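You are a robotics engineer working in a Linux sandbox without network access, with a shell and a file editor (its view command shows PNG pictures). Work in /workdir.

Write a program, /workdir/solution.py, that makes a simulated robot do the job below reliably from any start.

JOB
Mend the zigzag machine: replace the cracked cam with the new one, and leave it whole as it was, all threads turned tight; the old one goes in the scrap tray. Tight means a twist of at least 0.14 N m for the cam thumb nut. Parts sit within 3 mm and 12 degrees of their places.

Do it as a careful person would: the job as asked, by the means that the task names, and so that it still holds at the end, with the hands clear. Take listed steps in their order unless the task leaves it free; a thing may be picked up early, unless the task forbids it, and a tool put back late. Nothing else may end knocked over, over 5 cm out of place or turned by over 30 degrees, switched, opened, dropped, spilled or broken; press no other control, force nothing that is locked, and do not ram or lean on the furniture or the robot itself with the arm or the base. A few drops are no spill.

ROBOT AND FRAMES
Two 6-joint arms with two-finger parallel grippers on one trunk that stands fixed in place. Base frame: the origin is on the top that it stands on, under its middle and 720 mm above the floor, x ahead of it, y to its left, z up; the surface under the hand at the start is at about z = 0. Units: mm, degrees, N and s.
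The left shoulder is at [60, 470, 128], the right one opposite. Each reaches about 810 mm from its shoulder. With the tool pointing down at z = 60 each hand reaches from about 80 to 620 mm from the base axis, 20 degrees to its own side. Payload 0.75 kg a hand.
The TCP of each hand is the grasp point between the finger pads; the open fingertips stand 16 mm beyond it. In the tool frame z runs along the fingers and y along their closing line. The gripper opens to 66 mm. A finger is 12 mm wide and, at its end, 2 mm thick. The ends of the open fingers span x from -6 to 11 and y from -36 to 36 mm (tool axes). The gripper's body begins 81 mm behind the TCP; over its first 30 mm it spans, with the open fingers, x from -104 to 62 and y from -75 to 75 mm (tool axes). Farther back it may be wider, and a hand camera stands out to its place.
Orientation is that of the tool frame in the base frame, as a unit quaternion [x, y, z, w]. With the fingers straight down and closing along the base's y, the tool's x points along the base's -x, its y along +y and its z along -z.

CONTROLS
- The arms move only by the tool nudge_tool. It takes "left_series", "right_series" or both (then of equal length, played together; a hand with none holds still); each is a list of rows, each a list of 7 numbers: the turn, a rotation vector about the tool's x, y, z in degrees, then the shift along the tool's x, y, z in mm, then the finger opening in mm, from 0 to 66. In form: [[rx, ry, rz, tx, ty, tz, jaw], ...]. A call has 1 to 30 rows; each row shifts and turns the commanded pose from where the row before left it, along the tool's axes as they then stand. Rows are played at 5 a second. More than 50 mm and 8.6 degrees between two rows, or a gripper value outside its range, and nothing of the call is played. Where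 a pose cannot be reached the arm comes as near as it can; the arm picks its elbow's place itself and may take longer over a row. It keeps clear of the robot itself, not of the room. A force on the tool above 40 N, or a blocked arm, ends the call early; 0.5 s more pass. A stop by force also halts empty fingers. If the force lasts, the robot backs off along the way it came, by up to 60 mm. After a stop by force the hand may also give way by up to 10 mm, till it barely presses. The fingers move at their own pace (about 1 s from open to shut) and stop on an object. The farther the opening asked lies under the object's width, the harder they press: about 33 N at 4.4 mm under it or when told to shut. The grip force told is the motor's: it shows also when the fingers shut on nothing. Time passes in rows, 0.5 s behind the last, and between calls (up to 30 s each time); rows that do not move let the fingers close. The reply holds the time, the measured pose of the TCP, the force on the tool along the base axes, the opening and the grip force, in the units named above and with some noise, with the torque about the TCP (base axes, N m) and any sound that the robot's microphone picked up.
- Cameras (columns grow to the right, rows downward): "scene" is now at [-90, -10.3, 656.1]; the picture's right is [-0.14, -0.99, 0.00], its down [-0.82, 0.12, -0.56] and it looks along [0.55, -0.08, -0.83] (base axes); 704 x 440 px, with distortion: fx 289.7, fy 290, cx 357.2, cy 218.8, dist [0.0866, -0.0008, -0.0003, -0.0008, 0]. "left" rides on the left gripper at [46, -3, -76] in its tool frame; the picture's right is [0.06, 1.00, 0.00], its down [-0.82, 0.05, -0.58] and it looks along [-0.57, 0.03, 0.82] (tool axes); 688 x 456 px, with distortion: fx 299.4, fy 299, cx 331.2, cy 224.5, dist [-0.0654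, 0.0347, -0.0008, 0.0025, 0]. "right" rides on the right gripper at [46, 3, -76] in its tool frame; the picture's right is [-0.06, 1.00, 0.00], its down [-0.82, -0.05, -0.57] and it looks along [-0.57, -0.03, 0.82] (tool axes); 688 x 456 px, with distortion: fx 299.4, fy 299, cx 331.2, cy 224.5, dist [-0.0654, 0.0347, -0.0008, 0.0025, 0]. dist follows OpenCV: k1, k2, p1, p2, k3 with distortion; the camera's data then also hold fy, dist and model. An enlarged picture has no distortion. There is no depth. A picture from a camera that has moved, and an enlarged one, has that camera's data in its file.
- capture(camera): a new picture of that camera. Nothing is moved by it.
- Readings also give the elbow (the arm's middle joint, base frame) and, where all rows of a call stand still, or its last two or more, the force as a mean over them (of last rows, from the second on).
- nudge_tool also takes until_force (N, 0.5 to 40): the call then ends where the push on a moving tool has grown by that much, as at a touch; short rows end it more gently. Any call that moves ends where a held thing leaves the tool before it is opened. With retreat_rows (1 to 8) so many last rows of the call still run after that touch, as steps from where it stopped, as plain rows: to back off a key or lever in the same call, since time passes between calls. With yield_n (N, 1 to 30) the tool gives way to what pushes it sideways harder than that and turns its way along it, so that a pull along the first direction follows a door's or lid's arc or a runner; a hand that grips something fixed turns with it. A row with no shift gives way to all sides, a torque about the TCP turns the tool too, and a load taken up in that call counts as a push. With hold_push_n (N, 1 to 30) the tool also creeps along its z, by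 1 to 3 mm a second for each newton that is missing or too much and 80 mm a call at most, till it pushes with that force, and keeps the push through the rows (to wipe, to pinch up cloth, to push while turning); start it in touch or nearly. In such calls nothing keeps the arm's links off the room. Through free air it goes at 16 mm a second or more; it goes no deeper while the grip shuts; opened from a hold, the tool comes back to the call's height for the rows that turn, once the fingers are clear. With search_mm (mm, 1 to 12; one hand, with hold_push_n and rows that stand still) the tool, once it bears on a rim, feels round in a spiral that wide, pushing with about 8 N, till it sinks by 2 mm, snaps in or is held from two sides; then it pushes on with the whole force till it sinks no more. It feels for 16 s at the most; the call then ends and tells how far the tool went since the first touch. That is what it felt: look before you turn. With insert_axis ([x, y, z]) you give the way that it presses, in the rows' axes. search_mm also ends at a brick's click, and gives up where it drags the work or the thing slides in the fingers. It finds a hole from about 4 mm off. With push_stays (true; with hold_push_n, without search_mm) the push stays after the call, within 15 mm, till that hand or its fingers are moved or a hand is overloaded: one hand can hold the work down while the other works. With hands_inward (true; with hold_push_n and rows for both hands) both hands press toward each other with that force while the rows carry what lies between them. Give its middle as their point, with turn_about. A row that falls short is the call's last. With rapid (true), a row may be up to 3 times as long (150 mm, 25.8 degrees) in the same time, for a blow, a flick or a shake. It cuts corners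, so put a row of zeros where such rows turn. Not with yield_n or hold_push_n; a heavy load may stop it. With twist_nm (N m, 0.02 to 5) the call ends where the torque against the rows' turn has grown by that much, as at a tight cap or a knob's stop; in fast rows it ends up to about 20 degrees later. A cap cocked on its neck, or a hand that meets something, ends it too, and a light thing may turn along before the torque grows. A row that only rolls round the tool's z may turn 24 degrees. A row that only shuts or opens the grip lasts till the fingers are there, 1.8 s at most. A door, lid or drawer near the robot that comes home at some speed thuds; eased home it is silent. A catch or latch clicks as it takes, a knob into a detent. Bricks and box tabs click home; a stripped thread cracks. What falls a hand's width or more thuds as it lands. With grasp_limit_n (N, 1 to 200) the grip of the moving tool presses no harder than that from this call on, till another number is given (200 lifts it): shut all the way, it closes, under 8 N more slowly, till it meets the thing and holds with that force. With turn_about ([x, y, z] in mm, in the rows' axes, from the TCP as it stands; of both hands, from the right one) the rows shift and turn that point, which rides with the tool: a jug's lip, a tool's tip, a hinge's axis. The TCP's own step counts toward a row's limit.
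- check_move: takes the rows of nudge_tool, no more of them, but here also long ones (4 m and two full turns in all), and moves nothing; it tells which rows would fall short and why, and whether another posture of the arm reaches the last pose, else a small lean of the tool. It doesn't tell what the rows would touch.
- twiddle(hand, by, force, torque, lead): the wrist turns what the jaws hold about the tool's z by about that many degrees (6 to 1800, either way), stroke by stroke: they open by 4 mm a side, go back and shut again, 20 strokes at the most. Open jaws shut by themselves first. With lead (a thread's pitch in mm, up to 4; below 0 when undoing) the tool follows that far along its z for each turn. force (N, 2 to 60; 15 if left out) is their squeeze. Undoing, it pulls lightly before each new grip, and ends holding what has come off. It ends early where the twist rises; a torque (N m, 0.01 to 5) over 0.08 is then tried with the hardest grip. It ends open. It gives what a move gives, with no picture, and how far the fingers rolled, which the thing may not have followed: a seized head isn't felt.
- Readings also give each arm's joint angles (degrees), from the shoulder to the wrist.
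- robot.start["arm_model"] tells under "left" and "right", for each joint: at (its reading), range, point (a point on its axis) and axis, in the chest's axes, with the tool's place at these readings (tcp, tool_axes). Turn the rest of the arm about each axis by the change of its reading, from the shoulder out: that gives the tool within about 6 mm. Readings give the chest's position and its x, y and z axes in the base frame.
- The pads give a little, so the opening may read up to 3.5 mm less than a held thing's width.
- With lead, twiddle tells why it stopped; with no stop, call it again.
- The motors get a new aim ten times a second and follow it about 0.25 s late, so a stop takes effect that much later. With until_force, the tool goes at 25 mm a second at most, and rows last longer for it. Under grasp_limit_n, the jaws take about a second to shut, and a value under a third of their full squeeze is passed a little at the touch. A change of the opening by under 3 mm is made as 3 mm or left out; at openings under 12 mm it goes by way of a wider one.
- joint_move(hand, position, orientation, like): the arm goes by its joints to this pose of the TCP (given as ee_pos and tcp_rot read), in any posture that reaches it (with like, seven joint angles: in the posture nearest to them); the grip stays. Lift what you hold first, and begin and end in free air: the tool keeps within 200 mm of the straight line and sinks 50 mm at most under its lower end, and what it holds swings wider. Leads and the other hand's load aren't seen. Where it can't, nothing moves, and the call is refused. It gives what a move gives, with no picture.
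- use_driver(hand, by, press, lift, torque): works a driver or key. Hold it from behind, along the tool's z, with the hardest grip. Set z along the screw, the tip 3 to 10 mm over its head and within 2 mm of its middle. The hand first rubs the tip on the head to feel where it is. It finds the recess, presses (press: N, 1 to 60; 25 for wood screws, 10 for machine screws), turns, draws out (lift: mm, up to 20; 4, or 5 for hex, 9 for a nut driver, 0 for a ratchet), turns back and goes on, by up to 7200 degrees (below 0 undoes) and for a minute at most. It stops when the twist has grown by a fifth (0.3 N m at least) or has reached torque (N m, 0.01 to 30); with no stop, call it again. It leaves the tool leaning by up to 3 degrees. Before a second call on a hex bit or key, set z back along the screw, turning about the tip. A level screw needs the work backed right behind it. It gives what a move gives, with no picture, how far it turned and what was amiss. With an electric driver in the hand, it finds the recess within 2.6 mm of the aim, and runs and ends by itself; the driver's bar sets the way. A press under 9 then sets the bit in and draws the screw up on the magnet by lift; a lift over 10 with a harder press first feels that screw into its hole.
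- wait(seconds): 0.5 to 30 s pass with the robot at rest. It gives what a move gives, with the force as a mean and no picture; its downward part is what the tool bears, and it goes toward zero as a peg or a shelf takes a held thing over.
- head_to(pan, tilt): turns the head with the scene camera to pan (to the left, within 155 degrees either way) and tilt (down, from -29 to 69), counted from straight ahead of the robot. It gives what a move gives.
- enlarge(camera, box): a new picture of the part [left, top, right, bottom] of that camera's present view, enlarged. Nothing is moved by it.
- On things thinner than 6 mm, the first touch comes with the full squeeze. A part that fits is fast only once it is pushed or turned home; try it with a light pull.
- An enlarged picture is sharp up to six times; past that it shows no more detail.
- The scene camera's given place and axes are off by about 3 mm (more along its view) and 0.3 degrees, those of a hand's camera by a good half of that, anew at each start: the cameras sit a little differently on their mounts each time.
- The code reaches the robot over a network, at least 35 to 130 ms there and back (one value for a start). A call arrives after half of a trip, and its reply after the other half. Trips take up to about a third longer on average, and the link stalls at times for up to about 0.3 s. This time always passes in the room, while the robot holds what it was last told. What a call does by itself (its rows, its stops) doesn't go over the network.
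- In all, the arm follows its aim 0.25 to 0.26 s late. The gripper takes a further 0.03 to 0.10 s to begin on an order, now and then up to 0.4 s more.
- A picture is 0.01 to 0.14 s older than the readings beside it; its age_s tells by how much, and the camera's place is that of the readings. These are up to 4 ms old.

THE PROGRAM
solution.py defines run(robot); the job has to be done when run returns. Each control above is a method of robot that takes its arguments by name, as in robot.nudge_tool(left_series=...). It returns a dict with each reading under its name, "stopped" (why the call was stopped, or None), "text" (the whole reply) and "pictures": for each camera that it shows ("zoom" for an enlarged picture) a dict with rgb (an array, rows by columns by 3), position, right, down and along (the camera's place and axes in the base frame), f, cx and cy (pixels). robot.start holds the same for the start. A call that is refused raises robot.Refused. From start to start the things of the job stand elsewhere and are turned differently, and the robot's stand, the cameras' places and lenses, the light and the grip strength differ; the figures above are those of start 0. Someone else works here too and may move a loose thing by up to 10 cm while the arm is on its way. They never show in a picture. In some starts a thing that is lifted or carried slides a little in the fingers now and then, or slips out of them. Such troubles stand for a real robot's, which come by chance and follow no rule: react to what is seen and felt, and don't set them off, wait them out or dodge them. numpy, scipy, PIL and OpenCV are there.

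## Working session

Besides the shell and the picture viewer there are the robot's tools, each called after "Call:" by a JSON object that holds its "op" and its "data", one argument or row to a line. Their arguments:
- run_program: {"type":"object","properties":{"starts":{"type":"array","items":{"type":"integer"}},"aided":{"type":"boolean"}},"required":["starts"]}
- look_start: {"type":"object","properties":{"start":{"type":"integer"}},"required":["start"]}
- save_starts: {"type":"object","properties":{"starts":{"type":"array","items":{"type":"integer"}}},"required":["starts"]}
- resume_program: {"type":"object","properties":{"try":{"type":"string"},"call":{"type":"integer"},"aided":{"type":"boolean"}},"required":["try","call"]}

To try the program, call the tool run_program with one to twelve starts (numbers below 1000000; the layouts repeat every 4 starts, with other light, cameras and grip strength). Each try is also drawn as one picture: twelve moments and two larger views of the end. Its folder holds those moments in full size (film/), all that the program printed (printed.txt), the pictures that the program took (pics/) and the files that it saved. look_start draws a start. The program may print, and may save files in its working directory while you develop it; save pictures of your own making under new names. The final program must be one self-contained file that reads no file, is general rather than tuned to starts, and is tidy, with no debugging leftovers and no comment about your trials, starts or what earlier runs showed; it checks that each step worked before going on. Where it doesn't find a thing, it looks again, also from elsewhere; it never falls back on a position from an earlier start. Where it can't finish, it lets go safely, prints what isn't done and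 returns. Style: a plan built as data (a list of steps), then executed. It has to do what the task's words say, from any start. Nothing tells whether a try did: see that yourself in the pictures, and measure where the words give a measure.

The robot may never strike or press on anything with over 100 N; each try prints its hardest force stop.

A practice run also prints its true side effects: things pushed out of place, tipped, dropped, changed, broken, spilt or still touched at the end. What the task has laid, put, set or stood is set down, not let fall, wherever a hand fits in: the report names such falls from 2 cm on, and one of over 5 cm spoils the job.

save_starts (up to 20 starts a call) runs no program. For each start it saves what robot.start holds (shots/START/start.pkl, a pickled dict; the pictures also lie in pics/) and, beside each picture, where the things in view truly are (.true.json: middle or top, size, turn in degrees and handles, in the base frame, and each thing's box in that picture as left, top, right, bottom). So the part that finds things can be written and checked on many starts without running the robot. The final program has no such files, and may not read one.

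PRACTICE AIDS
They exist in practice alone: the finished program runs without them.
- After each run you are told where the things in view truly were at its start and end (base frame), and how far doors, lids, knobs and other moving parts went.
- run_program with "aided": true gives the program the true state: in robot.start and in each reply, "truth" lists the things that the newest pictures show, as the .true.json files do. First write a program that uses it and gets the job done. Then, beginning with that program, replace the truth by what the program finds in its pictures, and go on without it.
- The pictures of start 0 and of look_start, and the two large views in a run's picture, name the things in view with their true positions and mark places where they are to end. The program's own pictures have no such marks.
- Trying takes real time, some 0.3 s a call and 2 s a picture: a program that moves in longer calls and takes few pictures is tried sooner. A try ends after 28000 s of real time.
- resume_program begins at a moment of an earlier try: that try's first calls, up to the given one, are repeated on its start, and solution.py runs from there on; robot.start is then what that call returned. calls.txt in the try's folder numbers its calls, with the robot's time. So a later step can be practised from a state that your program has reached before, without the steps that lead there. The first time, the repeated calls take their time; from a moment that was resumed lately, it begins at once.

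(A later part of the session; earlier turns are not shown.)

```bash
cd /workdir && cat src/i_job.py
```

```text
# ---------------------------------------------------------------------------- the job

TIGHT = 0.14     # N m
STROKE = 270.0   # how far the wrist turns the nut with one grip
ATTEMPTS = 5
DITHER = [(0, 0), (0, 0), (0, 0), (.7, 0), (-.7, 0), (0, .7), (0, -.7), (1, 1), (-1, -1), (1, -1), (-1, 1)]


class Job:
    """The steps of the plan. Each begins by looking where its thing is, so that it can be tried again."""

    def __init__(self, robot):
        self.bench = Bench(robot)
        self.hands = Hands(self.bench)

    # ------------------------------------------------------------------------ where things are

    def seated(self, thing):
        """Whether a thing sits in its place; a cam on its shaft can only be high by a whole rim, so it has more room."""
        off = inverse(self.bench.machine.pose() @ SEATS[thing.name]) @ thing.pose()
        return (np.linalg.norm(off[:2, 3]) < 3 and abs(off[2, 3]) < (4.5 if thing.body is CAM_BODY else 2.5)
                and tilt_of(off) < 5 and (abs(yaw_of(off)) < 10 or thing is self.bench.nut))

    def in_tray(self, thing):
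        return (abs(transform(inverse(self.bench.tray.pose()), thing.pose()[:3, 3])) < (35, 45, 10)).all()

    def on_machine(self, thing):
        """Whether the head camera shows a lost thing on its seat, or caught over it."""
        bench, seat = self.bench, SEATS[thing.name]
        for height in (seat[2, 3], {bench.cover: DECK_TOP, bench.nut: THREAD_START}.get(thing, SPINDLE_TOP)):
            thing.put(bench.machine, shifted(seat, z=height - seat[2, 3]), UNSURE)
            if bench.see(bench.head, thing):
                return True
        thing.carrier, thing.anchor = None, None
        return False

    def find(self, thing):
        if not (self.bench.spot(thing) or self.bench.scan(thing) or self.hands.peer(thing)):
            raise Trouble(f"the {thing.name} is nowhere to be seen")

    def take_stock(self, thing):
        """With the hands out of the way, looks where this thing and the loose ones are, and where the table is bare."""
        bench = self.bench
        for arm in bench.arms:
            self.hands.rest(arm)
        if bench.cover.carrier is not bench.machine:
            bench.see(bench.head, bench.machine)
        for other in bench.known():
            if other.carrier is None and other not in (thing, bench.machine) and not bench.still_there(other):
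                bench.spot(other)
        if not bench.still_there(thing) and not self.on_machine(thing):
            self.find(thing)
        bench.table = TableMap(bench, bench.head.picture())

    # ------------------------------------------------------------------------ picking and mounting

    def arms_in_order(self):
        """The arm on the side away from the tray comes first: there is more room to leave things."""
        bench = self.bench
        tray = bench.tray.top() if bench.tray.anchor is not None else bench.tray.last_seen
        return sorted(bench.arms, key=lambda arm: -np.linalg.norm(arm.shoulder - tray))

    def pick(self, arm, thing, grip):
        self.hands.reach_for(arm, thing, grip)
        if thing is self.bench.nut and thing.carrier is self.bench.machine:
            self.undo_nut(arm, grip)
        else:
            self.hands.take_over(arm, thing)
        self.hands.lift(thing)

    def move_aside(self, thing):
        threaded = thing is self.bench.nut and thing.carrier is self.bench.machine
        arm, grip, target = self.hands.choose_aside(thing, self.arms_in_order(), (0,) if threaded else None)
        self.pick(arm, thing, grip)
        self.hands.leave(thing, target)

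    def fetch(self, thing, targets, leans=None):
        """Picks a thing up in a grip that suits one of the targets, which is returned."""
        choice = self.hands.choose(thing, targets, leans=leans)
        if not choice:
            self.move_aside(thing)
            raise Trouble(f"the {thing.name} had to be moved to a handier place first")
        arm, grip, target = choice
        self.pick(arm, thing, grip)
        return target

    def line_up(self, thing, place, within):
        """Brings a held thing to a place given in the machine's axes, by eye."""
        bench, hands, arm = self.bench, self.hands, thing.carrier
        hands.check_hold(thing)
        if thing is bench.cover:
            bench.see(bench.head, thing)
        else:
            bench.see(arm.camera, bench.machine)
        goal = hands.holding(thing, bench.machine.pose() @ place)
        arm.glide(goal, step=5)
        arm.settle(goal, within)

    def mount(self, thing, place, rims):
        """Lowers a held thing onto a place in the machine's axes, past rims given as (x to keep, height)."""
        hands, machine, arm = self.hands, self.bench.machine, thing.carrier
        within = (.6, 2, .5 if thing is self.bench.cover else 1.2)

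        def at(x, y, z):
            return shifted(place, x, y, z - place[2, 3])

        clear = STUD_TOP + (27 if thing is self.bench.cover else 15)
        hands.travel(arm, arm.raised(hands.holding(thing, machine.pose() @ at(0, 0, clear)), 0))
        self.line_up(thing, at(0, 0, clear - 6), (2, 3, 1.5))
        self.line_up(thing, at(rims[0][0], 0, rims[0][1] + 8), (1.5, 3, 1.2))
        for x, rim in rims:
            for dx, dy in DITHER:
                self.line_up(thing, at(x + dx, dy, rim + 3.5), within)
                target, past = machine.pose() @ at(x + dx, dy, rim), max(place[2, 3] - rim + 2, -3)
                if hands.press(thing, target, 8) < past or hands.wiggle(thing, target, 7) < past:
                    break
            else:
                raise Trouble(f"the {thing.name} does not go on")
        for depth in (5, 10):
            hands.press(thing, machine.pose() @ place, depth)
            hands.check_hold(thing)
            if thing.pose()[2, 3] < (machine.pose() @ place)[2, 3] + (3.5 if thing.body is CAM_BODY else 2):
                return
        raise Trouble(f"the {thing.name} does not go all the way down")

    def confirm_seat(self, thing):
        bench = self.bench
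        for arm in bench.arms:
            self.hands.rest(arm)
        if not (bench.still_there(thing) and self.seated(thing)):
            raise Trouble(f"the {thing.name} does not sit in its place")
        thing.put(bench.machine, SEATS[thing.name], ON_SPINDLE)

    # ------------------------------------------------------------------------ the nut

    def encircle_nut(self, arm, wrist):
        """Rolls the open hand to a wrist angle and brings its fingers round the nut anew."""
        nut = self.bench.nut
        arm.set_jaw(nut.grip.opening)
        arm.roll(wrist - arm.wrist())
        arm.settle(upright(*nut.pose()[:3, 3] + (0, 0, 1.5)) @ grip_pose(nut.grip, yaw_of(arm.pose() @ DOWN), 0), (1.5, 2.3, 2.5), 6)

    def stroke(self, arm, angle, **limits):
        """Takes a new grip, turns the nut by this angle (above zero does it up) and looks how high it then stands."""
        nut = self.bench.nut
        self.encircle_nut(arm, -angle / 2)
        self.hands.grasp(arm, nut)
        start = arm.wrist()
        stopped = arm.roll(angle, **limits)
        if not self.hands.grips(arm, nut):
            raise Trouble("the fingers slid off the nut")
        nut.anchor = shifted(nut.anchor, z=PITCH * (start - arm.wrist()) / 360)
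        self.bench.belief.loosen(nut.name, (0, 0, .5, 0, 0, 0))
        self.bench.see(arm.camera, nut)
        return stopped

    def comes_along(self, arm):
        """Whether the hand can rise under a light pull; if not, it goes back."""
        before = arm.pose()
        arm.glide(shifted(before, z=7), step=3)
        if arm.pose()[2, 3] > before[2, 3] + 3:
            return True
        arm.glide(before)
        return False

    def undo_nut(self, arm, grip):
        nut = self.bench.nut
        for _ in range(20):
            stopped = self.stroke(arm, -STROKE)
            in_hand = pose((inverse(arm.pose()) @ nut.pose())[:3, 3], inverse(grip)[:3, :3])
            if not stopped and nut.local()[2, 3] > THREAD_START - 2 and self.comes_along(arm):
                nut.put(arm, in_hand, IN_HAND)
                return self.hands.check_hold(nut)
        raise Trouble("the nut does not come off")

    def start_thread(self, nut):
        """Sets the nut on its stud and turns it till it holds against a pull; gives the arm that did so."""
        machine = self.bench.machine
        target = self.fetch(nut, [machine.pose() @ upright(0, 0, THREAD_START, yaw) for yaw in range(0, 360, 15)], (0,))
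        arm, place = nut.carrier, inverse(machine.pose()) @ target
        self.mount(nut, place, [(0, STUD_TOP)])
        nut.put(machine, place, ON_SPINDLE)
        arm.roll(min(120, STROKE / 2 - arm.wrist()))
        in_hand = inverse(arm.pose()) @ nut.pose()
        if self.hands.grips(arm, nut) and self.comes_along(arm):
            nut.put(arm, in_hand, IN_HAND)
            raise Trouble("the nut did not catch its thread")
        return arm

    def tighten(self, arm):
        """Twists the nut till the pads creep; gives the highest twist, less the wrist's own friction."""
        def creep(count):
            twists = []
            for _ in range(count):
                arm.roll(2)
                twists.append(arm.twist())
            return twists

        self.encircle_nut(arm, -10)
        friction = np.mean(creep(8)[1:])
        self.encircle_nut(arm, arm.wrist())
        self.hands.grasp(arm, self.bench.nut)
        return np.convolve(creep(10), np.ones(4) / 4, "valid").max() - friction

    # ------------------------------------------------------------------------ steps

    def survey(self, cover):
        bench, machine = self.bench, self.bench.machine
        for arm in bench.arms:
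            bench.calibrate_hand_camera(arm)
            arm.find_command()
        for y in (0, 250, -250):
            bench.head.turn_to(np.array([260, y, 100.]))
            if machine.anchor is not None or bench.search(bench.head, cover, (100, y - 250), (500, y + 250), SEATS["cover"][2, 3]):
                break
        else:
            raise Trouble("the machine is nowhere to be seen")
        machine.put(None, cover.pose() @ inverse(SEATS["cover"]), (3, 3, .4, .1, .1, 1))
        cover.put(machine, SEATS["cover"], (.6, .6, .3, .1, .1, .2))
        for name in ("cracked cam", "scallop cam", "nut"):
            bench.things[name].put(machine, SEATS[name], ON_SPINDLE)
        bench.face_machine()
        bench.see(bench.head, cover)
        self.find(bench.things["new cam"])
        self.find(bench.tray)

    def take_off(self, thing):
        self.take_stock(thing)
        if thing.pose()[2, 3] > DECK_TOP - 30:
            self.move_aside(thing)

    def scrap(self, cam):
        bench, hands, tray = self.bench, self.hands, self.bench.tray
        if tray.anchor is None:
            self.find(tray)
        self.take_stock(cam)
        if tray.anchor is None:
            raise Trouble("the tray is out of sight")
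        if self.in_tray(cam):
            return
        target = self.fetch(cam, [tray.pose() @ upright(0, 0, TRAY_FLOOR, yaw) for yaw in range(0, 360, 20)])
        arm = cam.carrier
        hands.travel(arm, hands.holding(cam, shifted(target, z=110)))
        self.bench.belief.loosen(tray.name, (2, 2, 0, 0, 0, 2))
        if not bench.see(arm.camera, tray):
            raise Trouble("the tray is not where it was")
        target[:2, 3] = tray.top()[:2]
        arm.glide(hands.holding(cam, shifted(target, z=30)))
        hands.set_down(cam, target)
        hands.rest(arm)
        if not (bench.still_there(tray) and bench.still_there(cam) and self.in_tray(cam)):
            raise Trouble("the cracked cam does not show in the tray")

    def put_on(self, thing):
        machine, seat = self.bench.machine, SEATS[thing.name]
        self.take_stock(thing)
        if not self.seated(thing):
            rims = [(0, DECK_TOP)] if thing is self.bench.cover else [(-.8, STUD_TOP), (0, SPINDLE_TOP)]
            self.fetch(thing, [machine.pose() @ shifted(seat, z=rims[0][1] - seat[2, 3])])
            self.mount(thing, seat, rims)
            self.hands.let_go(thing, machine, UNSURE)
        self.confirm_seat(thing)

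    def screw_on(self, nut):
        hands = self.hands
        self.take_stock(nut)
        if nut.carrier is self.bench.machine:
            arm, grip, _ = hands.choose_aside(nut, self.arms_in_order(), (0,))
            hands.reach_for(arm, nut, grip)
        else:
            arm = self.start_thread(nut)
        for _ in range(18):
            left = (nut.local()[2, 3] - SEATS["nut"][2, 3]) * 360 / PITCH
            if left > 270:
                self.stroke(arm, min(left - 170, STROKE), twist_nm=.12)
            elif self.stroke(arm, 140, pace=5, twist_nm=.08) or left < -150:
                twist = self.tighten(arm)
                if twist > TIGHT + .04:
                    break
        else:
            raise Trouble("the nut does not get tight")
        print(f"the nut holds a twist of {twist:.2f} N m")
        arm.set_jaw(nut.grip.opening)
        self.confirm_seat(nut)

    # ------------------------------------------------------------------------ when a step fails

    def free_hand(self, arm):
        """Leaves what the hand holds in a safe place and draws the hand back."""
        hands, load = self.hands, self.hands.load(arm)
        if load and arm.opening() < 5:
            load.lose()
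        elif load:
            try:
                hands.lift(load)
            except Trouble:
                hands.let_go(load, self.bench.machine if load.pose()[2, 3] > DECK_TOP - 30 else None, UNSURE)
            else:
                hands.leave(load, hands.choose_aside(load, [arm])[2])
        elif arm.jaw == 0 and arm.opening() > 5:
            arm.set_jaw(min(66, arm.opening() + 14))
        hands.rest(arm)

    def free_hands(self):
        for arm in self.bench.arms:
            for _ in range(3):
                try:
                    self.free_hand(arm)
                    break
                except Trouble as trouble:
                    print(f"while freeing the {arm.side} hand: {trouble}")

    def carry_out(self, step):
        for _ in range(ATTEMPTS):
            try:
                step.action(self, self.bench.things[step.thing])
                return True
            except Trouble as trouble:
                print(f"{step.text}: {trouble}")
                self.free_hands()
        return False


Step = namedtuple("Step", "action thing text")
PLAN = [
    Step(Job.survey, "cover", "find the machine, the new cam and the tray"),
    Step(Job.take_off, "cover", "take the cover off"),
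    Step(Job.take_off, "nut", "undo the thumb nut"),
    Step(Job.take_off, "scallop cam", "take the scallop cam off"),
    Step(Job.scrap, "cracked cam", "lay the cracked cam in the scrap tray"),
    Step(Job.put_on, "new cam", "fit the new cam"),
    Step(Job.put_on, "scallop cam", "put the scallop cam back"),
    Step(Job.screw_on, "nut", "screw the thumb nut on tight"),
    Step(Job.put_on, "cover", "put the cover back"),
    Step(Job.scrap, "cracked cam", "see that the cracked cam still lies in the tray"),
]


def run(robot):
    job = Job(robot)
    for number, step in enumerate(PLAN):
        if not job.carry_out(step):
            print("Not done: " + "; ".join(rest.text for rest in PLAN[number:]) + ".")
            return
    print("Done: the new cam is in, the machine is whole and the cracked cam lies in the tray.")
```

```bash
cd /workdir && cat src/b_shapes.py src/c_models.py src/d_vision.py src/e_belief.py
```

```text
# ---------------------------------------------------------------------------- shapes

# Weights of red, green and blue that are larger just inside an edge than just outside it.
BRIGHT, DARK = (.33, .34, .33), (-.33, -.34, -.33)
NOT_BLUE, CREAM = (1.5, -.9, -.6), (1, 0, -.6)
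RED, ORANGE, YELLOW, BLUE = (1, -.6, -.4), (1, -.7, 0), (.7, .2, -1), (-.7, -.7, .8)


def box(x0, x1, y0, y1):
    return np.array([[x0, y0], [x1, y0], [x1, y1], [x0, y1]], float)


def ring(radii, corners):
    """A polygon whose corners take these radii in turn."""
    angle = (np.arange(corners) + .5) * 2 * np.pi / corners
    return np.resize(radii, corners)[:, None] * np.c_[np.cos(angle), np.sin(angle)]


def pointer(base, tip, half_width):
    corners = np.array([[base, -half_width], [tip, 0], [base, half_width]], float)
    return corners if tip > base else corners[::-1]


def solid(outline, z0, z1):
    return np.vstack([np.c_[outline, np.full(len(outline), float(z))] for z in (z0, z1)])


class Edges:
    """Sample points round an upright prism whose outline runs anticlockwise.

    counts: points for each side. depth: how far inside and outside an edge its colours hold.
    lenience: how much an edge counts whose colours go against the cue. rounding: of the top and bottom edges.
    """

    def __init__(self, outline, z0, z1, cue, depth, counts=(1,), lenience=0.0, rounding=(0, 0), margin=0.0,
                 weight=1.0, far_only=False):
        points, along = [], []
        for i, (a, b) in enumerate(zip(outline, np.roll(outline, -1, 0))):
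            n, way = counts[i % len(counts)], unit(b - a)
            a, b = a + margin * way, b - margin * way
            points += [a + (b - a) * (k + .5) / n for k in range(n)]
            along += [way] * n
        self.points, self.along = np.c_[points, np.zeros(len(points))], np.c_[along, np.zeros(len(points))]
        self.out = np.cross(self.along, [0, 0, 1])
        self.z0, self.z1, self.cue, self.depth, self.lenience = z0, z1, cue, depth, lenience
        self.rounding, self.weight, self.far_only = rounding, weight, far_only

    def seen_from(self, eye):
        """The points of the outline as it shows from there, and which of them are to be used."""
        facing = ((eye - self.points) * self.out).sum(1, keepdims=True) > 0
        radius = np.where(facing, self.rounding[1], self.rounding[0])
        core = self.points - radius * self.out + np.where(facing, self.z0 + radius, self.z1 - radius) * [0, 0, 1]
        across = unit(np.cross(self.along, eye - core))
        across *= np.sign((across * self.out).sum(1, keepdims=True))
        return core + radius * across, ~(facing[:, 0] & self.far_only)


class Lines:
    """Sample points on straight edges, each given as (start, end, outward direction)."""

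    def __init__(self, lines, cue, depth, count):
        share = (np.arange(count)[:, None] + .5) / count
        lines = np.array(lines, float)
        self.points = np.vstack([a + (b - a) * share for a, b, _ in lines])
        self.along = np.repeat(unit(lines[:, 1] - lines[:, 0]), count, 0)
        self.out = np.repeat(lines[:, 2], count, 0)
        self.cue, self.depth, self.weight, self.lenience = cue, depth, 1.0, 0.0

    def seen_from(self, eye):
        return self.points, np.ones(len(self.points), bool)


# ---------------------------------------------------------------------------- the things of the job

# The machine's origin lies on the table under the cam spindle; its x points away from its knobs.
DECK_TOP, SPINDLE_TOP, THREAD_START, STUD_TOP = 197.0, 231.5, 239.0, 243.0
CAM_HEIGHT, NUT_HEIGHT, TRAY_FLOOR, PITCH = 16.0, 12.0, 4.0, 1.0
SEATS = {"cover": upright(0, 52.5, 190), "nut": upright(0, 0, 233), "scallop cam": upright(0, 0, 217),
         "cracked cam": upright(0, 0, 201), "new cam": upright(0, 0, 201)}
MACHINE_BOXES = [((-65, -125, 0), (50, 200, 213)), ((-85, -125, 0), (85, 225, 45))]
SHAFT_BLOCKS = solid(box(8, 32, 62, 182), DECK_TOP, 213)

DECK = [Edges(box(-40.4, 40.4, -85.4, 190.6), 190, DECK_TOP, NOT_BLUE, 8, (14, 44), rounding=(1.5, 0), margin=3, weight=.6,
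              far_only=True),
        Edges(box(-17.8, -12.6, 40.6, 154.7), DECK_TOP, 201, YELLOW, 2, (3, 16), rounding=(.8, 0), margin=.7),
        Edges(pointer(-36.2, -26.1, 4.9), DECK_TOP, DECK_TOP, RED, 2, (5,), margin=1.5)]
COVER = [Edges(box(-45, 45, -142, 142), 0, 62.8, CREAM, 12, (8, 36), rounding=(12.4, 0), margin=16),
         Edges(box(-6.4, 6.4, -39.1, 39.1), 77.6, 80, DARK, 4, (3, 10), rounding=(1, 0), margin=2.5, weight=.5)]
NUT = [Edges(ring(10.1, 28), NUT_HEIGHT, NUT_HEIGHT, NOT_BLUE, 2, lenience=.6),
       Edges(ring(3.45, 16), NUT_HEIGHT, NUT_HEIGHT, DARK, 1.2, lenience=.6)]
TRAY = [Edges(box(-50, 50, -60, 60), 24, 24, ORANGE, 8, (10, 12), margin=12)]


def cam_shape(radii, cue, mark_cue):
    """A cam's mark and the flat of its bore lie toward -x."""
    bore = np.maximum(ring(5.41, 16), [-3.62, -9])
    return [Edges(ring(radii, 36), 0, 7.1, cue, 3, lenience=.4),
            Edges(bore, CAM_HEIGHT, CAM_HEIGHT, DARK, 1.5, lenience=.3, weight=.7),
            Edges(pointer(-6.1, -11.9, 3.1), CAM_HEIGHT, CAM_HEIGHT, mark_cue, 1, (3,), margin=1)]


ZIGZAG = [20.85, 20.85, 23, 23]
NEW_CAM = cam_shape(ZIGZAG, BRIGHT, RED)
CRACKED_CAM = cam_shape((5 * ZIGZAG)[:19] + [18.6, 17.3, 16.3, 19.6, 23] + 3 * ZIGZAG, YELLOW, (.3, -1, .2))
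SCALLOP_CAM = cam_shape([23, 23, 21.2, 21, 20.5, 21, 21.2, 23, 23], BLUE, BRIGHT)
CAM_BODY = [solid(ring(23.3, 18), 0, 7), solid(ring(13.3, 12), 7, CAM_HEIGHT)]


# The gripper, in the tool's axes.
TIP, PAD_MIDDLE = 16.9, 3.2
HAND_POINTS = np.array([(x, side * y, z) for side in (-1, 1) for x, y, z in (
    (20, 75, -81), (-20, 75, -81), (0, 60, -45), (62, 25, -81), (62, 25, -130), (-60, 35, -81), (-104, 25, -81),
    (-140, 25, -100), (-140, 25, -150), (35, 35, -200), (-35, 35, -200))], float)


# How a thing is held: the fingertips' height over its foot, its width there, the opening on the way to it,
# where along the tool's x it lies, and the tool's possible headings (from the thing's own) and leans.
Grip = namedtuple("Grip", "height width opening ahead headings leans")
ALL_ROUND = range(-180, 180, 15)
COVER_GRIP = Grip(65, 13.6, 44, PAD_MIDDLE, (-90, 90), (10, 0, 20))
CAM_GRIP = Grip(8.8, 24.5, 37, PAD_MIDDLE, ALL_ROUND, (12, 0, 24, -12, -24))
NUT_GRIP = Grip(2.5, 20.4, 34, PAD_MIDDLE, ALL_ROUND, (0, 12, 24, -12, -24))


def finger_edges(opening):
    lines = []
    for side in (-1, 1):
        y = side * opening / 2
        lines += [((-.5, y, 16.95), (7, y, 16.85), (0, 0, 1)), ((-2.23, y, 13), (-8.64, y, -25), (-1, 0, 0)),
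                  ((8.65, y + 5.5 * side, 13), (14.38, y + 23 * side, -20), (1, 0, 0))]
    return [Lines(lines, DARK, 3, 12)]


def finger_bodies(opening):
    corners = np.array([(-2, 0, 17), (8, 0, 17), (8.5, 3.5, 17), (16, 30, -30), (25, 70, -35), (-14, 0, -60), (-14, 70, -60)])
    return [(corners + [0, opening / 2, 0]) * [1, side, 1] for side in (-1, 1)]


# ---------------------------------------------------------------------------- fitting shapes to pictures

class View:
    """An undistorted picture; points are given in the camera's axes."""

    def __init__(self, picture):
        self.rgb = picture["rgb"].astype(np.float32)
        self.soft = cv2.GaussianBlur(self.rgb, (0, 0), 1.5)
        self.f, self.centre = picture["f"], np.array([picture["cx"], picture["cy"]])
        self.given = camera_pose(picture)
        self.hidden = np.zeros(self.rgb.shape[:2], np.uint8)

    def pixels(self, points):
        return self.f * points[..., :2] / np.maximum(points[..., 2:], 1) + self.centre

    def ray(self, pixel):
        return np.r_[(pixel - self.centre) / self.f, 1]

    def hide(self, points, border=2.0):
        """Marks the convex hull of these points as hidden."""
        ahead = points[:, 2] > 30
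        if ahead.any():
            a, b = points[ahead, None], points[None, ~ahead]
            cuts = a + (b - a) * (a[..., 2:] - 30) / (a[..., 2:] - b[..., 2:])
            pixels = self.pixels(np.vstack([points[ahead], cuts.reshape(-1, 3)]))
            hull = cv2.convexHull(pixels.astype(np.int32))
            cv2.fillConvexPoly(self.hidden, hull, 1)
            cv2.polylines(self.hidden, [hull], True, 1, int(2 * border) + 1)

    def shows(self, pixels):
        height, width = self.hidden.shape
        u, v = np.moveaxis(np.round(pixels).astype(int), -1, 0)
        inside = (u > 3) & (u < width - 4) & (v > 3) & (v < height - 4)
        return inside & (self.hidden[np.clip(v, 0, height - 1), np.clip(u, 0, width - 1)] == 0)


def camera_pose(picture):
    axes = np.array([picture[k] for k in ("right", "down", "along")], float).T
    return pose(picture["position"], Rotation.from_matrix(axes).as_matrix())


def colours(image, pixels):
    pixels = pixels.astype(np.float32)
    return cv2.remap(image, pixels[..., 0], pixels[..., 1], cv2.INTER_LINEAR, borderMode=cv2.BORDER_REPLICATE)


def strength(change, cue, lenience):
    """How much a change of colour speaks for an edge."""
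    agreement = (change * cue).sum(-1)
    return np.where(lenience > 0, np.maximum(agreement, lenience * np.linalg.norm(change, axis=-1)), agreement)


class Samples:
    """The edge points of a shape that face a camera, given the shape's pose in the camera's axes."""

    def __init__(self, shape, T):
        eye, rows = inverse(T)[:3, 3], []
        for number, edges in enumerate(shape):
            points, shown = edges.seen_from(eye)
            same = np.tile([*edges.cue, edges.depth, edges.weight, edges.lenience, number], (len(points), 1))
            rows.append(np.c_[points, edges.along, edges.out, same, np.arange(len(points))][shown])
        table = np.vstack(rows)
        self.points, self.along, self.out, self.cue = (table[:, k:k + 3] for k in (0, 3, 6, 9))
        self.depth, self.weight, self.lenience = table[:, 12:15].T
        self.group, self.number = table[:, 15].astype(int), table[:, 16].astype(int)


def contrast_score(view, samples, poses, spread):
    """For each pose, how well the colours on the two sides of the edges agree with the shape."""
    step = spread * samples.depth[:, None] * samples.out
    sides = [view.pixels(np.einsum("kij,nj->kni", poses[:, :3, :3], samples.points + sign * step) + poses[:, None, :3, 3])
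             for sign in (-1, 1)]
    inner, outer = (colours(view.soft, side) for side in sides)
    contrast = strength(inner - outer, samples.cue, samples.lenience) / (15 + (inner + outer).mean(-1) / 2)
    return (np.clip(contrast / .3, -.5, 1) * view.shows(sides[0]) * view.shows(sides[1])) @ samples.weight


def rough_pose(view, shape, T, covariance, random, count=1500):
    """Cross-entropy search round T; gives the best step in the shape's own axes."""
    samples, weights = Samples(shape, T), np.linalg.inv(covariance)
    mean, scatter = np.zeros(6), 1.5 * covariance
    for spread in (1, 1, 1, .7, .7, .5, .4):
        steps = mean + random.standard_normal((count, 6)) @ np.linalg.cholesky(scatter).T
        poses = np.tile(np.eye(4), (count, 1, 1))
        poses[:, :3, :3], poses[:, :3, 3] = Rotation.from_rotvec(steps[:, 3:], degrees=True).as_matrix(), steps[:, :3]
        score = contrast_score(view, samples, T @ poses, spread) - .3 * ((steps @ weights) * steps).sum(1)
        best = steps[np.argsort(-score)[:40]]
        mean, scatter = best[:15].mean(0), 1.3 * np.cov(best.T) + .1 * scatter
    return mean


def nearest_edges(view, samples, T, reach):
    """Searches across each edge point: which show, which were found, and the offsets and normals."""
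    at = view.pixels(transform(T, samples.points))
    along = unit(view.pixels(transform(T, samples.points + .1 * samples.along)) - at + 1e-9)
    normal = along[:, ::-1] * [1, -1]
    outward = view.pixels(transform(T, samples.points + .1 * samples.out)) - at
    normal *= np.where((outward * normal).sum(1) < 0, -1, 1)[:, None]
    offsets = np.arange(-reach - 3, reach + 3.1, .5)
    line = at[:, None] + normal[:, None] * offsets[:, None]
    profile = np.mean([colours(view.rgb, line + k * along[:, None]) for k in (-1, 0, 1)], 0)
    slope = strength(-2 * ndimage.gaussian_filter1d(profile, 1.8, axis=1, order=1), samples.cue[:, None], samples.lenience[:, None])
    peak = (slope >= np.roll(slope, 1, 1)) & (slope > np.roll(slope, -1, 1)) & (abs(offsets) <= reach)
    merit = peak * slope * np.exp(-.5 * (offsets / (.8 * reach)) ** 2)
    row, k = np.arange(len(at)), np.clip(merit.argmax(1), 1, len(offsets) - 2)
    a, b, c = slope[row, k - 1], slope[row, k], slope[row, k + 1]
    offset = offsets[k] + np.clip(.25 * (a - c) / np.minimum(a - 2 * b + c, -1e-6), -.5, .5)
    shown = view.shows(at + 2 * normal) & view.shows(at - 2 * normal) & (transform(T, samples.points)[:, 2] > 20)
    return shown, shown & peak[row, k] & (b > .8 + .015 * profile.mean((1, 2))), offset, normal


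class Fit:
    """A shape's pose in the camera's axes, refined from a guess with a given covariance.

    step leads from the guess to the pose; information is what the picture alone tells of it;
    support is the share of the edge points in sight that lie on an edge.
    """

    def __init__(self, view, shape, guess, covariance, step):
        weights = np.linalg.inv(covariance)
        for reach in (9, 6, 4, 3, 3, 2.5):
            T = guess @ from_vector(step)
            samples = Samples(shape, T)
            shown, found, offset, normal = nearest_edges(view, samples, T, reach)
            X = transform(T, samples.points)
            pull = (view.f / X[:, 2:] * np.c_[normal, -(normal * X[:, :2]).sum(1) / X[:, 2]]) @ T[:3, :3]
            J = np.c_[pull, np.radians(np.cross(samples.points, pull))]
            change = np.zeros(6)
            for _ in range(6):
                trust = found * samples.weight / (1 + ((offset - J @ change) / (reach / 3)) ** 2) ** 2
                self.information = J.T @ (J * trust[:, None])
                change = np.linalg.solve(self.information + weights, J.T @ (trust * offset) - weights @ step)
            step = to_vector(from_vector(step) @ from_vector(change))
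        close = found & (abs(offset - J @ change) < 1.5)
        self.step, self.pose = step, guess @ from_vector(step)
        self.count = close.sum()
        self.support = (close @ samples.weight) / max(shown @ samples.weight, 1)
        self.shares = [close[samples.group == k].sum() / max(shown[samples.group == k].sum(), 1) for k in range(len(shape))]
        self.merit = close @ samples.weight - .5 * step @ weights @ step
        self.good = self.support > .55 and self.count >= 14 and step @ weights @ step < 40


def fit_shape(view, shape, guess, covariance):
    """The best fit from the guess itself and, where that is loose or fits badly, from searches round it."""
    random = np.random.default_rng(0)
    fits = [Fit(view, shape, guess, covariance, np.zeros(6))]
    loose = view.f * np.sqrt(np.trace(covariance[:3, :3])) / np.linalg.norm(guess[:3, 3]) > 6
    for attempt in range(3):
        if max(fit.support for fit in fits) < .75 or (loose and attempt == 0):
            fits.append(Fit(view, shape, guess, covariance, rough_pose(view, shape, guess, covariance, random)))
    return max(fits, key=lambda fit: fit.merit)


def best_places(view, shape, camera, places, apart, count):
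    """Of these upright poses (x, y, z, yaw), the few separate ones at which the shape suits the picture best."""
    poses = np.tile(np.eye(4), (len(places), 1, 1))
    poses[:, :3, 3], poses[:, :3, :3] = places[:, :3], Rotation.from_euler("z", places[:, 3:], degrees=True).as_matrix()
    poses, scores = inverse(camera) @ poses, np.zeros(len(places))
    patch = np.unique(places // (150, 150, 1, 20), axis=0, return_inverse=True)[1].ravel()
    for members in (np.flatnonzero(patch == k) for k in range(patch.max() + 1)):
        samples = Samples(shape, poses[members[len(members) // 2]])
        samples.lenience[:] = 0
        scores[members] = contrast_score(view, samples, poses[members], 1) / samples.weight.sum()
    best = []
    while len(best) < count and scores.max() > .15:
        best.append(places[scores.argmax()])
        scores[np.linalg.norm(places[:, :2] - best[-1][:2], axis=1) < apart] = 0
    return best


def grid(*axes):
    return np.stack(np.meshgrid(*axes, indexing="ij"), -1).reshape(-1, len(axes)).astype(float)


# ---------------------------------------------------------------------------- what the robot believes

class Belief:
    """One Kalman filter over named blocks of corrections: to the cameras, the arms and the things."""

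    def __init__(self):
        self.span, self.x, self.P = {}, np.zeros(0), np.zeros((0, 0))

    def __getitem__(self, name):
        return self.x[self.span[name]]

    def forget(self, name, sigma, keep=0.0):
        """Lets a block fall back to zero with this spread, wholly or in part."""
        if name not in self.span:
            self.span[name] = slice(len(self.x), len(self.x) + len(sigma))
            self.x, self.P = np.pad(self.x, (0, len(sigma))), np.pad(self.P, (0, len(sigma)))
        block = self.span[name]
        self.x[block] *= keep
        self.P[block] *= keep
        self.P[:, block] *= keep
        self.loosen(name, np.sqrt(1 - keep ** 2) * np.array(sigma))

    def loosen(self, name, sigma):
        self.P[self.span[name], self.span[name]] += np.diag(np.square(sigma))

    def spread(self, measure):
        """The derivative of the pose measure() by the corrections, and that pose's covariance."""
        now = self.x

        def trial(x):
            self.x = x
            return measure()

        J = derivative(trial, now)
        self.x = now
        return J, J @ self.P @ J.T + .1 ** 2 * np.eye(6)

    def learn(self, measure, fit):
        """Takes in a fit that began at measure() with the covariance of spread(measure)."""
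        before = self.x
        for _ in range(3):
            J, S = self.spread(measure)
            miss = to_vector(inverse(measure()) @ fit.pose) + J @ (self.x - before)
            self.x = before + self.P @ J.T @ np.linalg.solve(S, miss)
        gain = fit.information @ np.linalg.inv(np.eye(6) + S @ fit.information)
        self.P = self.P - self.P @ J.T @ gain @ J @ self.P
        self.P = (self.P + self.P.T) / 2


class Thing:
    """A thing that stands on the table (no carrier), sits on another thing or is held by an arm."""

    def __init__(self, belief, name, shape, body, grip=None):
        self.belief, self.name, self.shape, self.body, self.grip = belief, name, shape, body, grip
        self.carrier, self.anchor, self.last_seen = None, None, None
        self.height = max(part[:, 2].max() for part in body)

    def put(self, carrier, anchor, sigma):
        self.carrier, self.anchor = carrier, anchor
        self.belief.forget(self.name, sigma)

    def lose(self):
        if self.anchor is not None:
            self.last_seen = self.top()
        self.carrier, self.anchor = None, None

    def local(self):
        return self.anchor @ from_vector(self.belief[self.name])

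    def pose(self):
        return self.carrier.pose() @ self.local() if self.carrier else self.local()

    def top(self):
        return transform(self.pose(), [0, 0, self.height])
```

```bash
cd /workdir && cat src/g_bench.py dev/hooks.py mk.py ed.py show.py
```

```text
# ---------------------------------------------------------------------------- looking

# Spreads of a thing's place (mm) and turn (degrees).
ON_TABLE = (4, 4, .4, .2, .2, 8)
ON_SPINDLE = (.3, .3, .4, .4, .4, 3)
IN_HAND = (1.5, .8, 1.5, 2, 2, 3)
UNSURE = (2, 2, 3, 1.5, 1.5, 6)

WORK_AREA = np.array([[-40, -560], [600, 560]])
POLE = solid(ring(48, 12), 0, 300)


class TableMap:
    """Which cells of the table are bare, and how high the things on it stand."""

    CELL, CORNER, UNKNOWN = 8.0, np.array([-200, -720]), 280

    def __init__(self, bench, view):
        self.bench = bench
        self.points = grid(np.arange(112), np.arange(180), [0]).reshape(112, 180, 3) * self.CELL + [*self.CORNER, 0]
        self.bases = [shifted_body(solid(ring(radius, 12), 0, height), arm.shoulder)
                      for arm in bench.arms for radius, height in ((125, 25), (85, 90), (65, 200))] + [POLE]
        to_camera = inverse(bench.head.pose())
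        view.hidden[:] = 0
        for body in self.bodies():
            view.hide(transform(to_camera, body), 3)
        pixels = view.pixels(transform(to_camera, self.points))
        red, _, blue = np.moveaxis(colours(view.soft, pixels), -1, 0)
        blueness, shown = (blue - red) / (blue + red + 10), view.shows(pixels)
        self.bare = shown & (blueness > .45 * np.percentile(blueness[shown], 80))
        self.unknown = ndimage.binary_opening(shown & ~self.bare, iterations=2)

    def bodies(self, without=()):
        things = [thing for thing in self.bench.known() if thing not in without and not isinstance(thing.carrier, Arm)]
        return self.bases + [transform(thing.pose(), body) for thing in things for body in thing.body]

    def cells(self, points):
        index = np.round((points[..., :2] - self.CORNER) / self.CELL).astype(int)
        return tuple(np.moveaxis(np.clip(index, 0, np.array(self.bare.shape) - 1), -1, 0))

    def heights(self, without, margin):
        """The height of all but these things, each grown sideways by the margin."""
        heights = self.unknown * np.float32(self.UNKNOWN)
        for body in self.bodies(without):
            outline = cv2.convexHull(np.int32(self.cells(body)[::-1]).T.copy())
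            heights = np.maximum(heights, cv2.fillConvexPoly(np.zeros_like(heights), outline, float(body[:, 2].max())))
        return cv2.dilate(heights, cv2.getStructuringElement(cv2.MORPH_ELLIPSE, (2 * round(margin / self.CELL) + 1,) * 2))

    def give_up(self, point):
        """Counts the table round a point as taken."""
        self.bare &= np.linalg.norm(self.points[..., :2] - point[:2], axis=-1) > 30

    def room(self):
        """For each cell, how far it is to the nearest one that is not bare."""
        return ndimage.distance_transform_edt(self.bare) * self.CELL


def shifted_body(body, place):
    return body + [place[0], place[1], 0]


class Bench:
    """The robot's arms and cameras and the things on the table."""

    def __init__(self, robot):
        self.link, self.belief = Link(robot), Belief()
        self.head = HeadCamera(self.link, self.belief)
        self.arms = [Arm(self.link, self.belief, side) for side in ("left", "right")]
        self.things = {name: Thing(self.belief, name, *model) for name, *model in (
            ("machine", DECK, [solid(box(a[0], b[0], a[1], b[1]), a[2], b[2]) for a, b in MACHINE_BOXES]),
            ("cover", COVER, [solid(box(-45, 45, -143, 143), 0, 63), solid(box(-7, 7, -40, 40), 63, 80)], COVER_GRIP),
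            ("nut", NUT, [solid(ring(11.2, 12), 0, NUT_HEIGHT)], NUT_GRIP),
            ("scallop cam", SCALLOP_CAM, CAM_BODY, CAM_GRIP),
            ("cracked cam", CRACKED_CAM, CAM_BODY, CAM_GRIP),
            ("new cam", NEW_CAM, CAM_BODY, CAM_GRIP),
            ("tray", TRAY, [solid(box(-50, 50, -60, 60), 0, 25)]))}
        self.machine, self.cover, self.nut, self.tray = (self.things[k] for k in ("machine", "cover", "nut", "tray"))
        self.table = None

    def known(self):
        return [thing for thing in self.things.values() if thing.anchor is not None]

    def blockers(self, camera, thing):
        """Convex bodies that may stand between the camera and the thing."""
        bodies = []
        for arm in self.arms:
            tool = arm.pose()
            if camera in (self.head, arm.camera):
                bodies += [transform(tool, body) for body in finger_bodies(arm.opening())]
            if camera is self.head:
                pivots = arm.chain.pivots(arm.chain.links(arm.joints))
                ball = solid(ring(38, 6), -30, 30)
                bodies += [transform(tool, HAND_POINTS)] + [np.vstack([a + ball, b + ball]) for a, b in zip(pivots, pivots[1:])]
        if thing is self.machine:
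            bodies.append(transform(thing.pose(), SHAFT_BLOCKS))
        level = DECK_TOP if thing is self.machine else thing.top()[2]
        if DECK_TOP < level < STUD_TOP - 2:
            bodies.append(transform(self.machine.pose(), solid(ring(5, 8), level, STUD_TOP)))
        for other in self.known():
            covered = self.cover.carrier is self.machine and other.carrier is self.machine and other is not self.cover
            if other not in (thing, thing.carrier, self.tray) and not covered and other.top()[2] > level + 2:
                bodies += [transform(other.pose(), body) for body in other.body]
        return bodies

    def close_up(self, camera, thing):
        spread = self.belief.spread(lambda: inverse(camera.pose()) @ thing.pose())[1]
        border = solid(box(-1, 1, -1, 1), -1, 1) * (6 + 2.5 * np.sqrt(np.diag(spread)[:3].max()))
        outline = solid(box(-41, 41, -86, 191), DECK_TOP, STUD_TOP) if thing is self.machine else np.vstack(thing.body)
        return camera.picture((transform(thing.pose(), outline)[:, None] + border).reshape(-1, 3),
                              6 if camera is self.head else 2.5)

    def match(self, camera, view, thing):
        """Fits the thing's shape to the view, starting from where the thing is believed to be."""
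        view.hidden[:] = 0
        for body in self.blockers(camera, thing):
            view.hide(transform(inverse(camera.pose()), body))

        def measure():
            return inverse(camera.pose()) @ thing.pose()

        return measure, fit_shape(view, thing.shape, measure(), self.belief.spread(measure)[1])

    def see(self, camera, thing, view=None):
        """Whether the thing shows about where it is believed to be; if so, the belief is refined."""
        measure, fit = self.match(camera, view or self.close_up(camera, thing), thing)
        if fit.good:
            self.belief.learn(measure, fit)
        return fit.good

    def calibrate_hand_camera(self, arm):
        def measure():
            return inverse(arm.camera.pose()) @ arm.pose()

        fit = fit_shape(arm.camera.picture(), finger_edges(arm.opening()), measure(), self.belief.spread(measure)[1])
        if fit.good:
            self.belief.learn(measure, fit)

    def examine(self, camera, thing, place, sigma):
        """Takes a close look at a place (x, y, z, yaw) where the thing may stand."""
        thing.put(None, upright(*place), sigma)
        view = self.close_up(camera, thing)
        if thing.body is CAM_BODY:
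            fit = self.match(camera, view, thing)[1]
            x, y, _ = (camera.pose() @ fit.pose)[:3, 3]
            places = grid([x], [y], [place[2]], np.arange(0, 360, 12))
            fits = [Fit(view, thing.shape, inverse(camera.pose()) @ upright(*p), np.diag(np.square(sigma)), np.zeros(6)) for p in places]
            thing.put(None, upright(*places[np.argmax([fit.merit for fit in fits])]), sigma)
        return self.see(camera, thing, view)

    def search(self, camera, thing, low, high, z=0.0):
        """Looks for a thing that stands at height z anywhere between these corners."""
        step = thing.shape[0].depth * .8
        yaws = np.arange(-90, 90, 5 if thing is self.cover else 12) if thing in (self.cover, self.tray) else [0]
        places = grid(np.arange(low[0], high[0], step), np.arange(low[1], high[1], step), [z], yaws)
        reach = np.abs(np.vstack(thing.body)[:, :2]).max()
        view = camera.picture(solid(box(low[0] - reach, high[0] + reach, low[1] - reach, high[1] + reach), z, z + thing.height))
        for other in self.known():
            if other not in (thing, self.tray) and other.top()[2] > z + 5 and (other is not self.machine or z < DECK_TOP):
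                for body in other.body:
                    view.hide(transform(inverse(camera.pose()) @ other.pose(), body))
        for place in best_places(view, thing.shape[:1], camera.pose(), places, 4 * step, 4):
            if self.examine(camera, thing, place, (step, step, *ON_TABLE[2:])):
                return True
        thing.anchor = None
        return False

    def search_near(self, camera, thing, point, radius, z=0.0):
        return self.search(camera, thing, point[:2] - radius, point[:2] + radius, z)

    def face_machine(self):
        self.head.turn_to(self.machine.top() * [1, 1, .4] + [60, 60, 0])

    def still_there(self, thing):
        """Whether the head camera shows a thing where it was left; if not, it counts as lost."""
        if thing.anchor is not None:
            self.belief.loosen(thing.name, (1, 1, .5 if thing.carrier else 0, 0, 0, 1))
            if not self.see(self.head, thing):
                thing.lose()
        return thing.anchor is not None

    def spot(self, thing):
        """Looks for a lost thing on the table with the head camera: round where it was, then all over."""
        near = thing.last_seen is not None and self.search_near(self.head, thing, thing.last_seen, 130)
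        return near or self.search(self.head, thing, *WORK_AREA)

    def scan(self, thing):
        """Looks for a lost thing more closely: in the tray, on the deck, and over the table with the head turned."""
        if thing not in (self.cover, self.tray):
            if self.tray.anchor is not None and self.search_near(self.head, thing, self.tray.top(), 55, TRAY_FLOOR):
                return True
            deck = transform(self.machine.pose(), solid(box(-40, 40, -85, 190), 0, 0))
            if self.cover.carrier is not self.machine and self.search(self.head, thing, deck.min(0), deck.max(0), DECK_TOP):
                return True
        found = False
        for y in (280, -280):
            if not found:
                self.head.turn_to(np.array([250, y, 0.]))
                found = any(self.search(self.head, thing, corner, corner + (330, 290)) for corner in grid((-40, 280), (y - 280, y)))
        self.face_machine()
        return found

# ======================= development hooks (not part of the final program)
import builtins, pickle, time, base64, zlib
np.set_printoptions(precision=2, suppress=True, linewidth=220)
_log = open('log.txt', 'w'); _fits = []; _calls = []; _state = {}; _snaps = {}
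def log(*a): builtins.print(f"[{len(_calls):3d}]", *a, file=_log, flush=True)
def print(*a): log('PRINT', *a); builtins.print(*a)
def v6(T): return np.r_[T[:3, 3], yaw_of(T), tilt_of(T)]
_call = Link.call
def call(self, control, **k):
    try: r = _call(self, control, **k)
    except Trouble as e: log('REFUSED', e); raise
    _calls.append((control, k, {a: b for a, b in r.items() if a != 'pictures'}))
    if 'truth' in r: _state['truth'] = {t['name']: t for t in r['truth'] if 'centre' in t}
    if r.get('stopped'): log('STOPPED', control, r['stopped'])
    odd = [l for l in r['text'].split('\n') if not l.startswith(('left_', 'right_', 'chest', 'head pan', 'clock', 'left joints allow', 'right joints allow', 'stops so far'))]
    if odd and control != 'enlarge': log('NOTE', control, {a: b for a, b in k.items() if 'series' not in a}, '|', ' ; '.join(odd))
    return r
Link.call = call
_NAMES = {'cover': 'top cover', 'nut': 'cam thumb nut', 'tray': 'scrap tray'}
def truth(name):
    t = _state.get('truth', {}).get(_NAMES.get(name, name))
    return f"TRUE {t['centre']} yaw {t['yaw'] + 90} tilt {t['tilt']} z {t['foot_top_z']}" if t else ''
_picture = Camera.picture
def picture(self, *a, **k):
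    v = _picture(self, *a, **k); v.number = sum(c[0] == 'enlarge' for c in _calls) - 1; return v
Camera.picture = picture
_match = Bench.match
def match(self, camera, view, thing):
    t = time.process_time(); measure, fit = _match(self, camera, view, thing); guess = measure(); S = self.belief.spread(measure)[1]
    _fits.append(dict(call=len(_calls), zoom=view.number, camera=camera.name, thing=thing.name, guess=guess, S=S, pose=fit.pose, good=fit.good, support=fit.support, hidden=np.packbits(view.hidden), held=isinstance(thing.carrier, Arm), on=getattr(thing.carrier, 'name', None), world=camera.pose()))
    _state['fit'] = f"  see#{len(_fits) - 1} {thing.name} by {camera.name}: {'ok ' if fit.good else 'BAD'} sup {fit.support:.2f} n {fit.count} sh {np.array(fit.shares)} step {fit.step.round(1)} m2 {fit.step @ np.linalg.solve(S, fit.step):.1f}"
    return measure, fit
Bench.match = match
_see = Bench.see
def see(self, camera, thing, *a, **k):
    r = _see(self, camera, thing, *a, **k); T = thing.pose()
    log(_state['fit'], f"-> {T[:3, 3].round(1)} yaw {yaw_of(T):.1f} tilt {tilt_of(T):.1f}" if r else '', truth(thing.name))
    return r
Bench.see = see
def _wrap(name):
    old = getattr(Arm, name)
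    def new(self, *path, **k):
        r = old(self, *path, **k); R = self.link.readings; T = self.pose() @ TIPS; s = self.side
        extra = f"miss {(T[:3, 3] - (path[-1] @ TIPS)[:3, 3]).round(1)} {to_vector(T @ inverse(path[-1] @ TIPS))[3:].round(1)}" if np.ndim(path[-1]) == 2 else f"{np.round(path)} {k} -> {r} T {R[s + '_torque']}"
        log(f"  {s[0]} {name} t={R['clock']:.0f} tips {T[:3, 3].round(1)} {extra} q {np.round(self.joints).astype(int)} F {R[s + '_contact_force']} jaw {self.opening()}/{R[s + '_grasp_force']}")
        return r
    setattr(Arm, name, new)
for _n in ('glide', 'trim', 'roll', 'set_jaw'): _wrap(_n)
_tm = TableMap.__init__
def _tminit(self, *a):
    _tm(self, *a); n = _state['maps'] = _state.get('maps', 0) + 1
    cv2.imwrite(f'map{n:02d}.png', np.dstack([self.bare * 200, self.heights([], 0) * .9, self.unknown * 255]).astype('u1')[::-1, ::-1].repeat(4, 0).repeat(4, 1))
TableMap.__init__ = _tminit
_choose = Hands.choose
def choose(self, thing, *a, **k):
    t = time.process_time(); r = _choose(self, thing, *a, **k)
    log('choose', thing.name, r and (r[0].side, 'az', round(yaw_of(thing.pose() @ r[1] @ DOWN)), 'lean', round(tilt_of(r[1] @ DOWN)), v6(r[2])), f'cpu {time.process_time() - t:.1f}'); return r
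Hands.choose = choose
_press = Hands.press
def press(self, thing, target, depth):
    r = _press(self, thing, target, depth); log('PRESS', thing.name, 'to', target[2, 3].round(1), 'depth', depth, '->', round(r, 1), truth(thing.name)); return r
Hands.press = press
_wiggle = Hands.wiggle
def wiggle(self, thing, target, depth):
    r = _wiggle(self, thing, target, depth); log('WIGGLE', thing.name, 'to', target[2, 3].round(1), 'depth', depth, '->', round(r, 1), truth(thing.name)); return r
Hands.wiggle = wiggle
_plays = []; _play = Arm.play
def play(self, aims):
    import sys
    before, droop = self.joints, self.droop; _play(self, aims)
    _plays.append(dict(call=len(_calls), side=self.side, aims=np.array(aims), before=before, after=self.joints, droop=droop, jaw=self.jaw, stack=[sys._getframe(k).f_code.co_name for k in range(1, 5)], F=self.link.readings[self.side + '_contact_force']))
Arm.play = play
def _lean(start):
    s = {k: v for k, v in start.items() if k != 'pictures'}
    s['pictures'] = {k: {**p, 'rgb': np.zeros_like(p['rgb'])} for k, p in start['pictures'].items()}; return s
def snap(job, label):
    b = job.bench; who = lambda c: None if c is None else getattr(c, 'side', None) or c.name
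    _snaps[label] = zlib.compress(pickle.dumps(dict(call=len(_calls) + _state.get('base', 0), start=_state['start'], readings={k: v for k, v in b.link.readings.items() if k != 'pictures'}, belief=dict(b.belief.__dict__), given=b.head.given,
        arms=[{k: getattr(a, k) for k in ('joints', 'command', 'droop', 'jaw')} for a in b.arms],
        things={n: {**{k: v for k, v in t.__dict__.items() if k not in ('belief', 'shape', 'body', 'grip')}, 'carrier': who(t.carrier)} for n, t in b.things.items()},
        job={k: v for k, v in job.__dict__.items() if k not in ('bench', 'hands')})))
    log('=== SNAP', label, 'call', len(_calls) + _state.get('base', 0))
_jobinit = Job.__init__
def _init(self, robot):
    if RESUME is None:
        _state['start'] = _lean(robot.start); return _jobinit(self, robot)
    s = pickle.loads(zlib.decompress(base64.b64decode(RESUME))); _state['start'] = s['start']; _state['base'] = s['call']
    class Stand:
        start = s['start']
        def __getattr__(_, k): return getattr(robot, k)
    _jobinit(self, Stand()); b = self.bench; b.link.readings.update(s['readings']); b.belief.__dict__.update(s['belief']); b.head.given = s['given']; self.__dict__.update(s['job'])
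    log('resumed: clock', s['readings']['clock'], robot.start.get('clock'), s['readings']['left_ee_pos'], robot.start.get('left_ee_pos'))
    for a, d in zip(b.arms, s['arms']): a.__dict__.update(d)
    who = {None: None, **b.things, **{a.side: a for a in b.arms}}
    for n, d in s['things'].items(): b.things[n].__dict__.update({**d, 'carrier': who[d['carrier']]})
Job.__init__ = _init
def _step(i, f, text):
    def g(job, *a):
        if str(i) not in _snaps: snap(job, str(i))
        log('=== STEP', i, text, 't', job.bench.link.readings['clock'], 'cpu', round(time.process_time())); return f(job, *a)
    return g
PLAN[:] = [Step(_step(i, p[0], p[-1]), *p[1:]) for i, p in enumerate(PLAN)][FIRST:LAST]
_run = run
def run(robot):
    import traceback
    try: (experiment if 'experiment' in globals() else _run)(robot)
    except Exception: log(traceback.format_exc()); builtins.print(traceback.format_exc()[-600:])
    finally:
        pickle.dump(_fits, open('fits.pkl', 'wb')); pickle.dump(_calls, open('calls.pkl', 'wb')); pickle.dump(_snaps, open('snaps.pkl', 'wb')); pickle.dump(_plays, open('plays.pkl', 'wb')); log('cpu', time.process_time())
#!/usr/bin/env python3
"""mk.py [run label [last [extra file]]] - builds solution.py with development hooks; 'final' builds it without."""
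import sys,glob,pickle,base64,zlib,py_compile
src=''.join(open(f).read() for f in sorted(glob.glob('/workdir/src/*.py'))); a=sys.argv[1:]+[None]*4
if a[0]!='final':
    res,first=None,0
    if a[0] and a[0]!='-':
        z=pickle.load(open(glob.glob(f'/workdir/runs/{a[0]}*/snaps.pkl')[0],'rb'))[a[1]]; res=base64.b64encode(z).decode(); first=int(a[1]) if a[1].isdigit() else 0
        print('resume at call',pickle.loads(zlib.decompress(z))['call'])
    src+=f"\nRESUME, FIRST, LAST = {res!r}, {first}, {int(a[2]) if a[2] and a[2]!='-' else None}\n"+(open(a[3]).read() if a[3] else '')+open('/workdir/dev/hooks.py').read()
open('/workdir/solution.py','w').write(src); py_compile.compile('/workdir/solution.py',doraise=True); print('built',src.count('\n'))
def sub(f,a,b):
    import glob
    f=glob.glob(f'/workdir/src/{f}_*.py')[0] if len(f)==1 else f
    s=open(f).read(); assert s.count(a)==1,(f,a,s.count(a)); open(f,'w').write(s.replace(a,b))
def cut(f,a,b,new):
    import glob
    f=glob.glob(f'/workdir/src/{f}_*.py')[0] if len(f)==1 else f
    s=open(f).read(); assert s.count(a)==1,(f,a,s.count(a)); i=s.index(a); j=s.index(b,i+1); open(f,'w').write(s[:i]+new+s[j:])
from rv import *
import sys
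SH={'cover':COVER,'machine':DECK,'nut':NUT,'scallop cam':SCALLOP_CAM,'cracked cam':CRACKED_CAM,'new cam':NEW_CAM,'tray':TRAY}
ims=[]
for a in sys.argv[1:]:
    run,i=a.split(':'); f=runfits(run)[int(i)]; v=view_of(f)
    im=np.clip(v.rgb*min(2.5,240/np.percentile(v.rgb,99)),0,255); im[v.hidden>0]=im[v.hidden>0]*.7+(40,0,40); im=np.ascontiguousarray(im.astype('u1'))
    for T,col in ((f['guess'],(255,0,0)),(f['pose'],(0,255,0))):
        for p in v.pixels(transform(T,Samples(SH[f['thing']],T).points)): cv2.circle(im,(int(p[0]),int(p[1])),1,col,-1)
    cv2.putText(im,f"{a} {f['thing']} {f['support']:.2f}",(5,15),0,.5,(255,255,0)); ims.append(cv2.copyMakeBorder(im,0,456-im.shape[0],0,704-im.shape[1],0))
if len(ims)%2 and len(ims)>1: ims.append(0*ims[0])
cv2.imwrite('/tmp/s.png',(np.vstack([np.hstack(ims[k:k+2]) for k in range(0,len(ims),2)]))[...,::-1])
```

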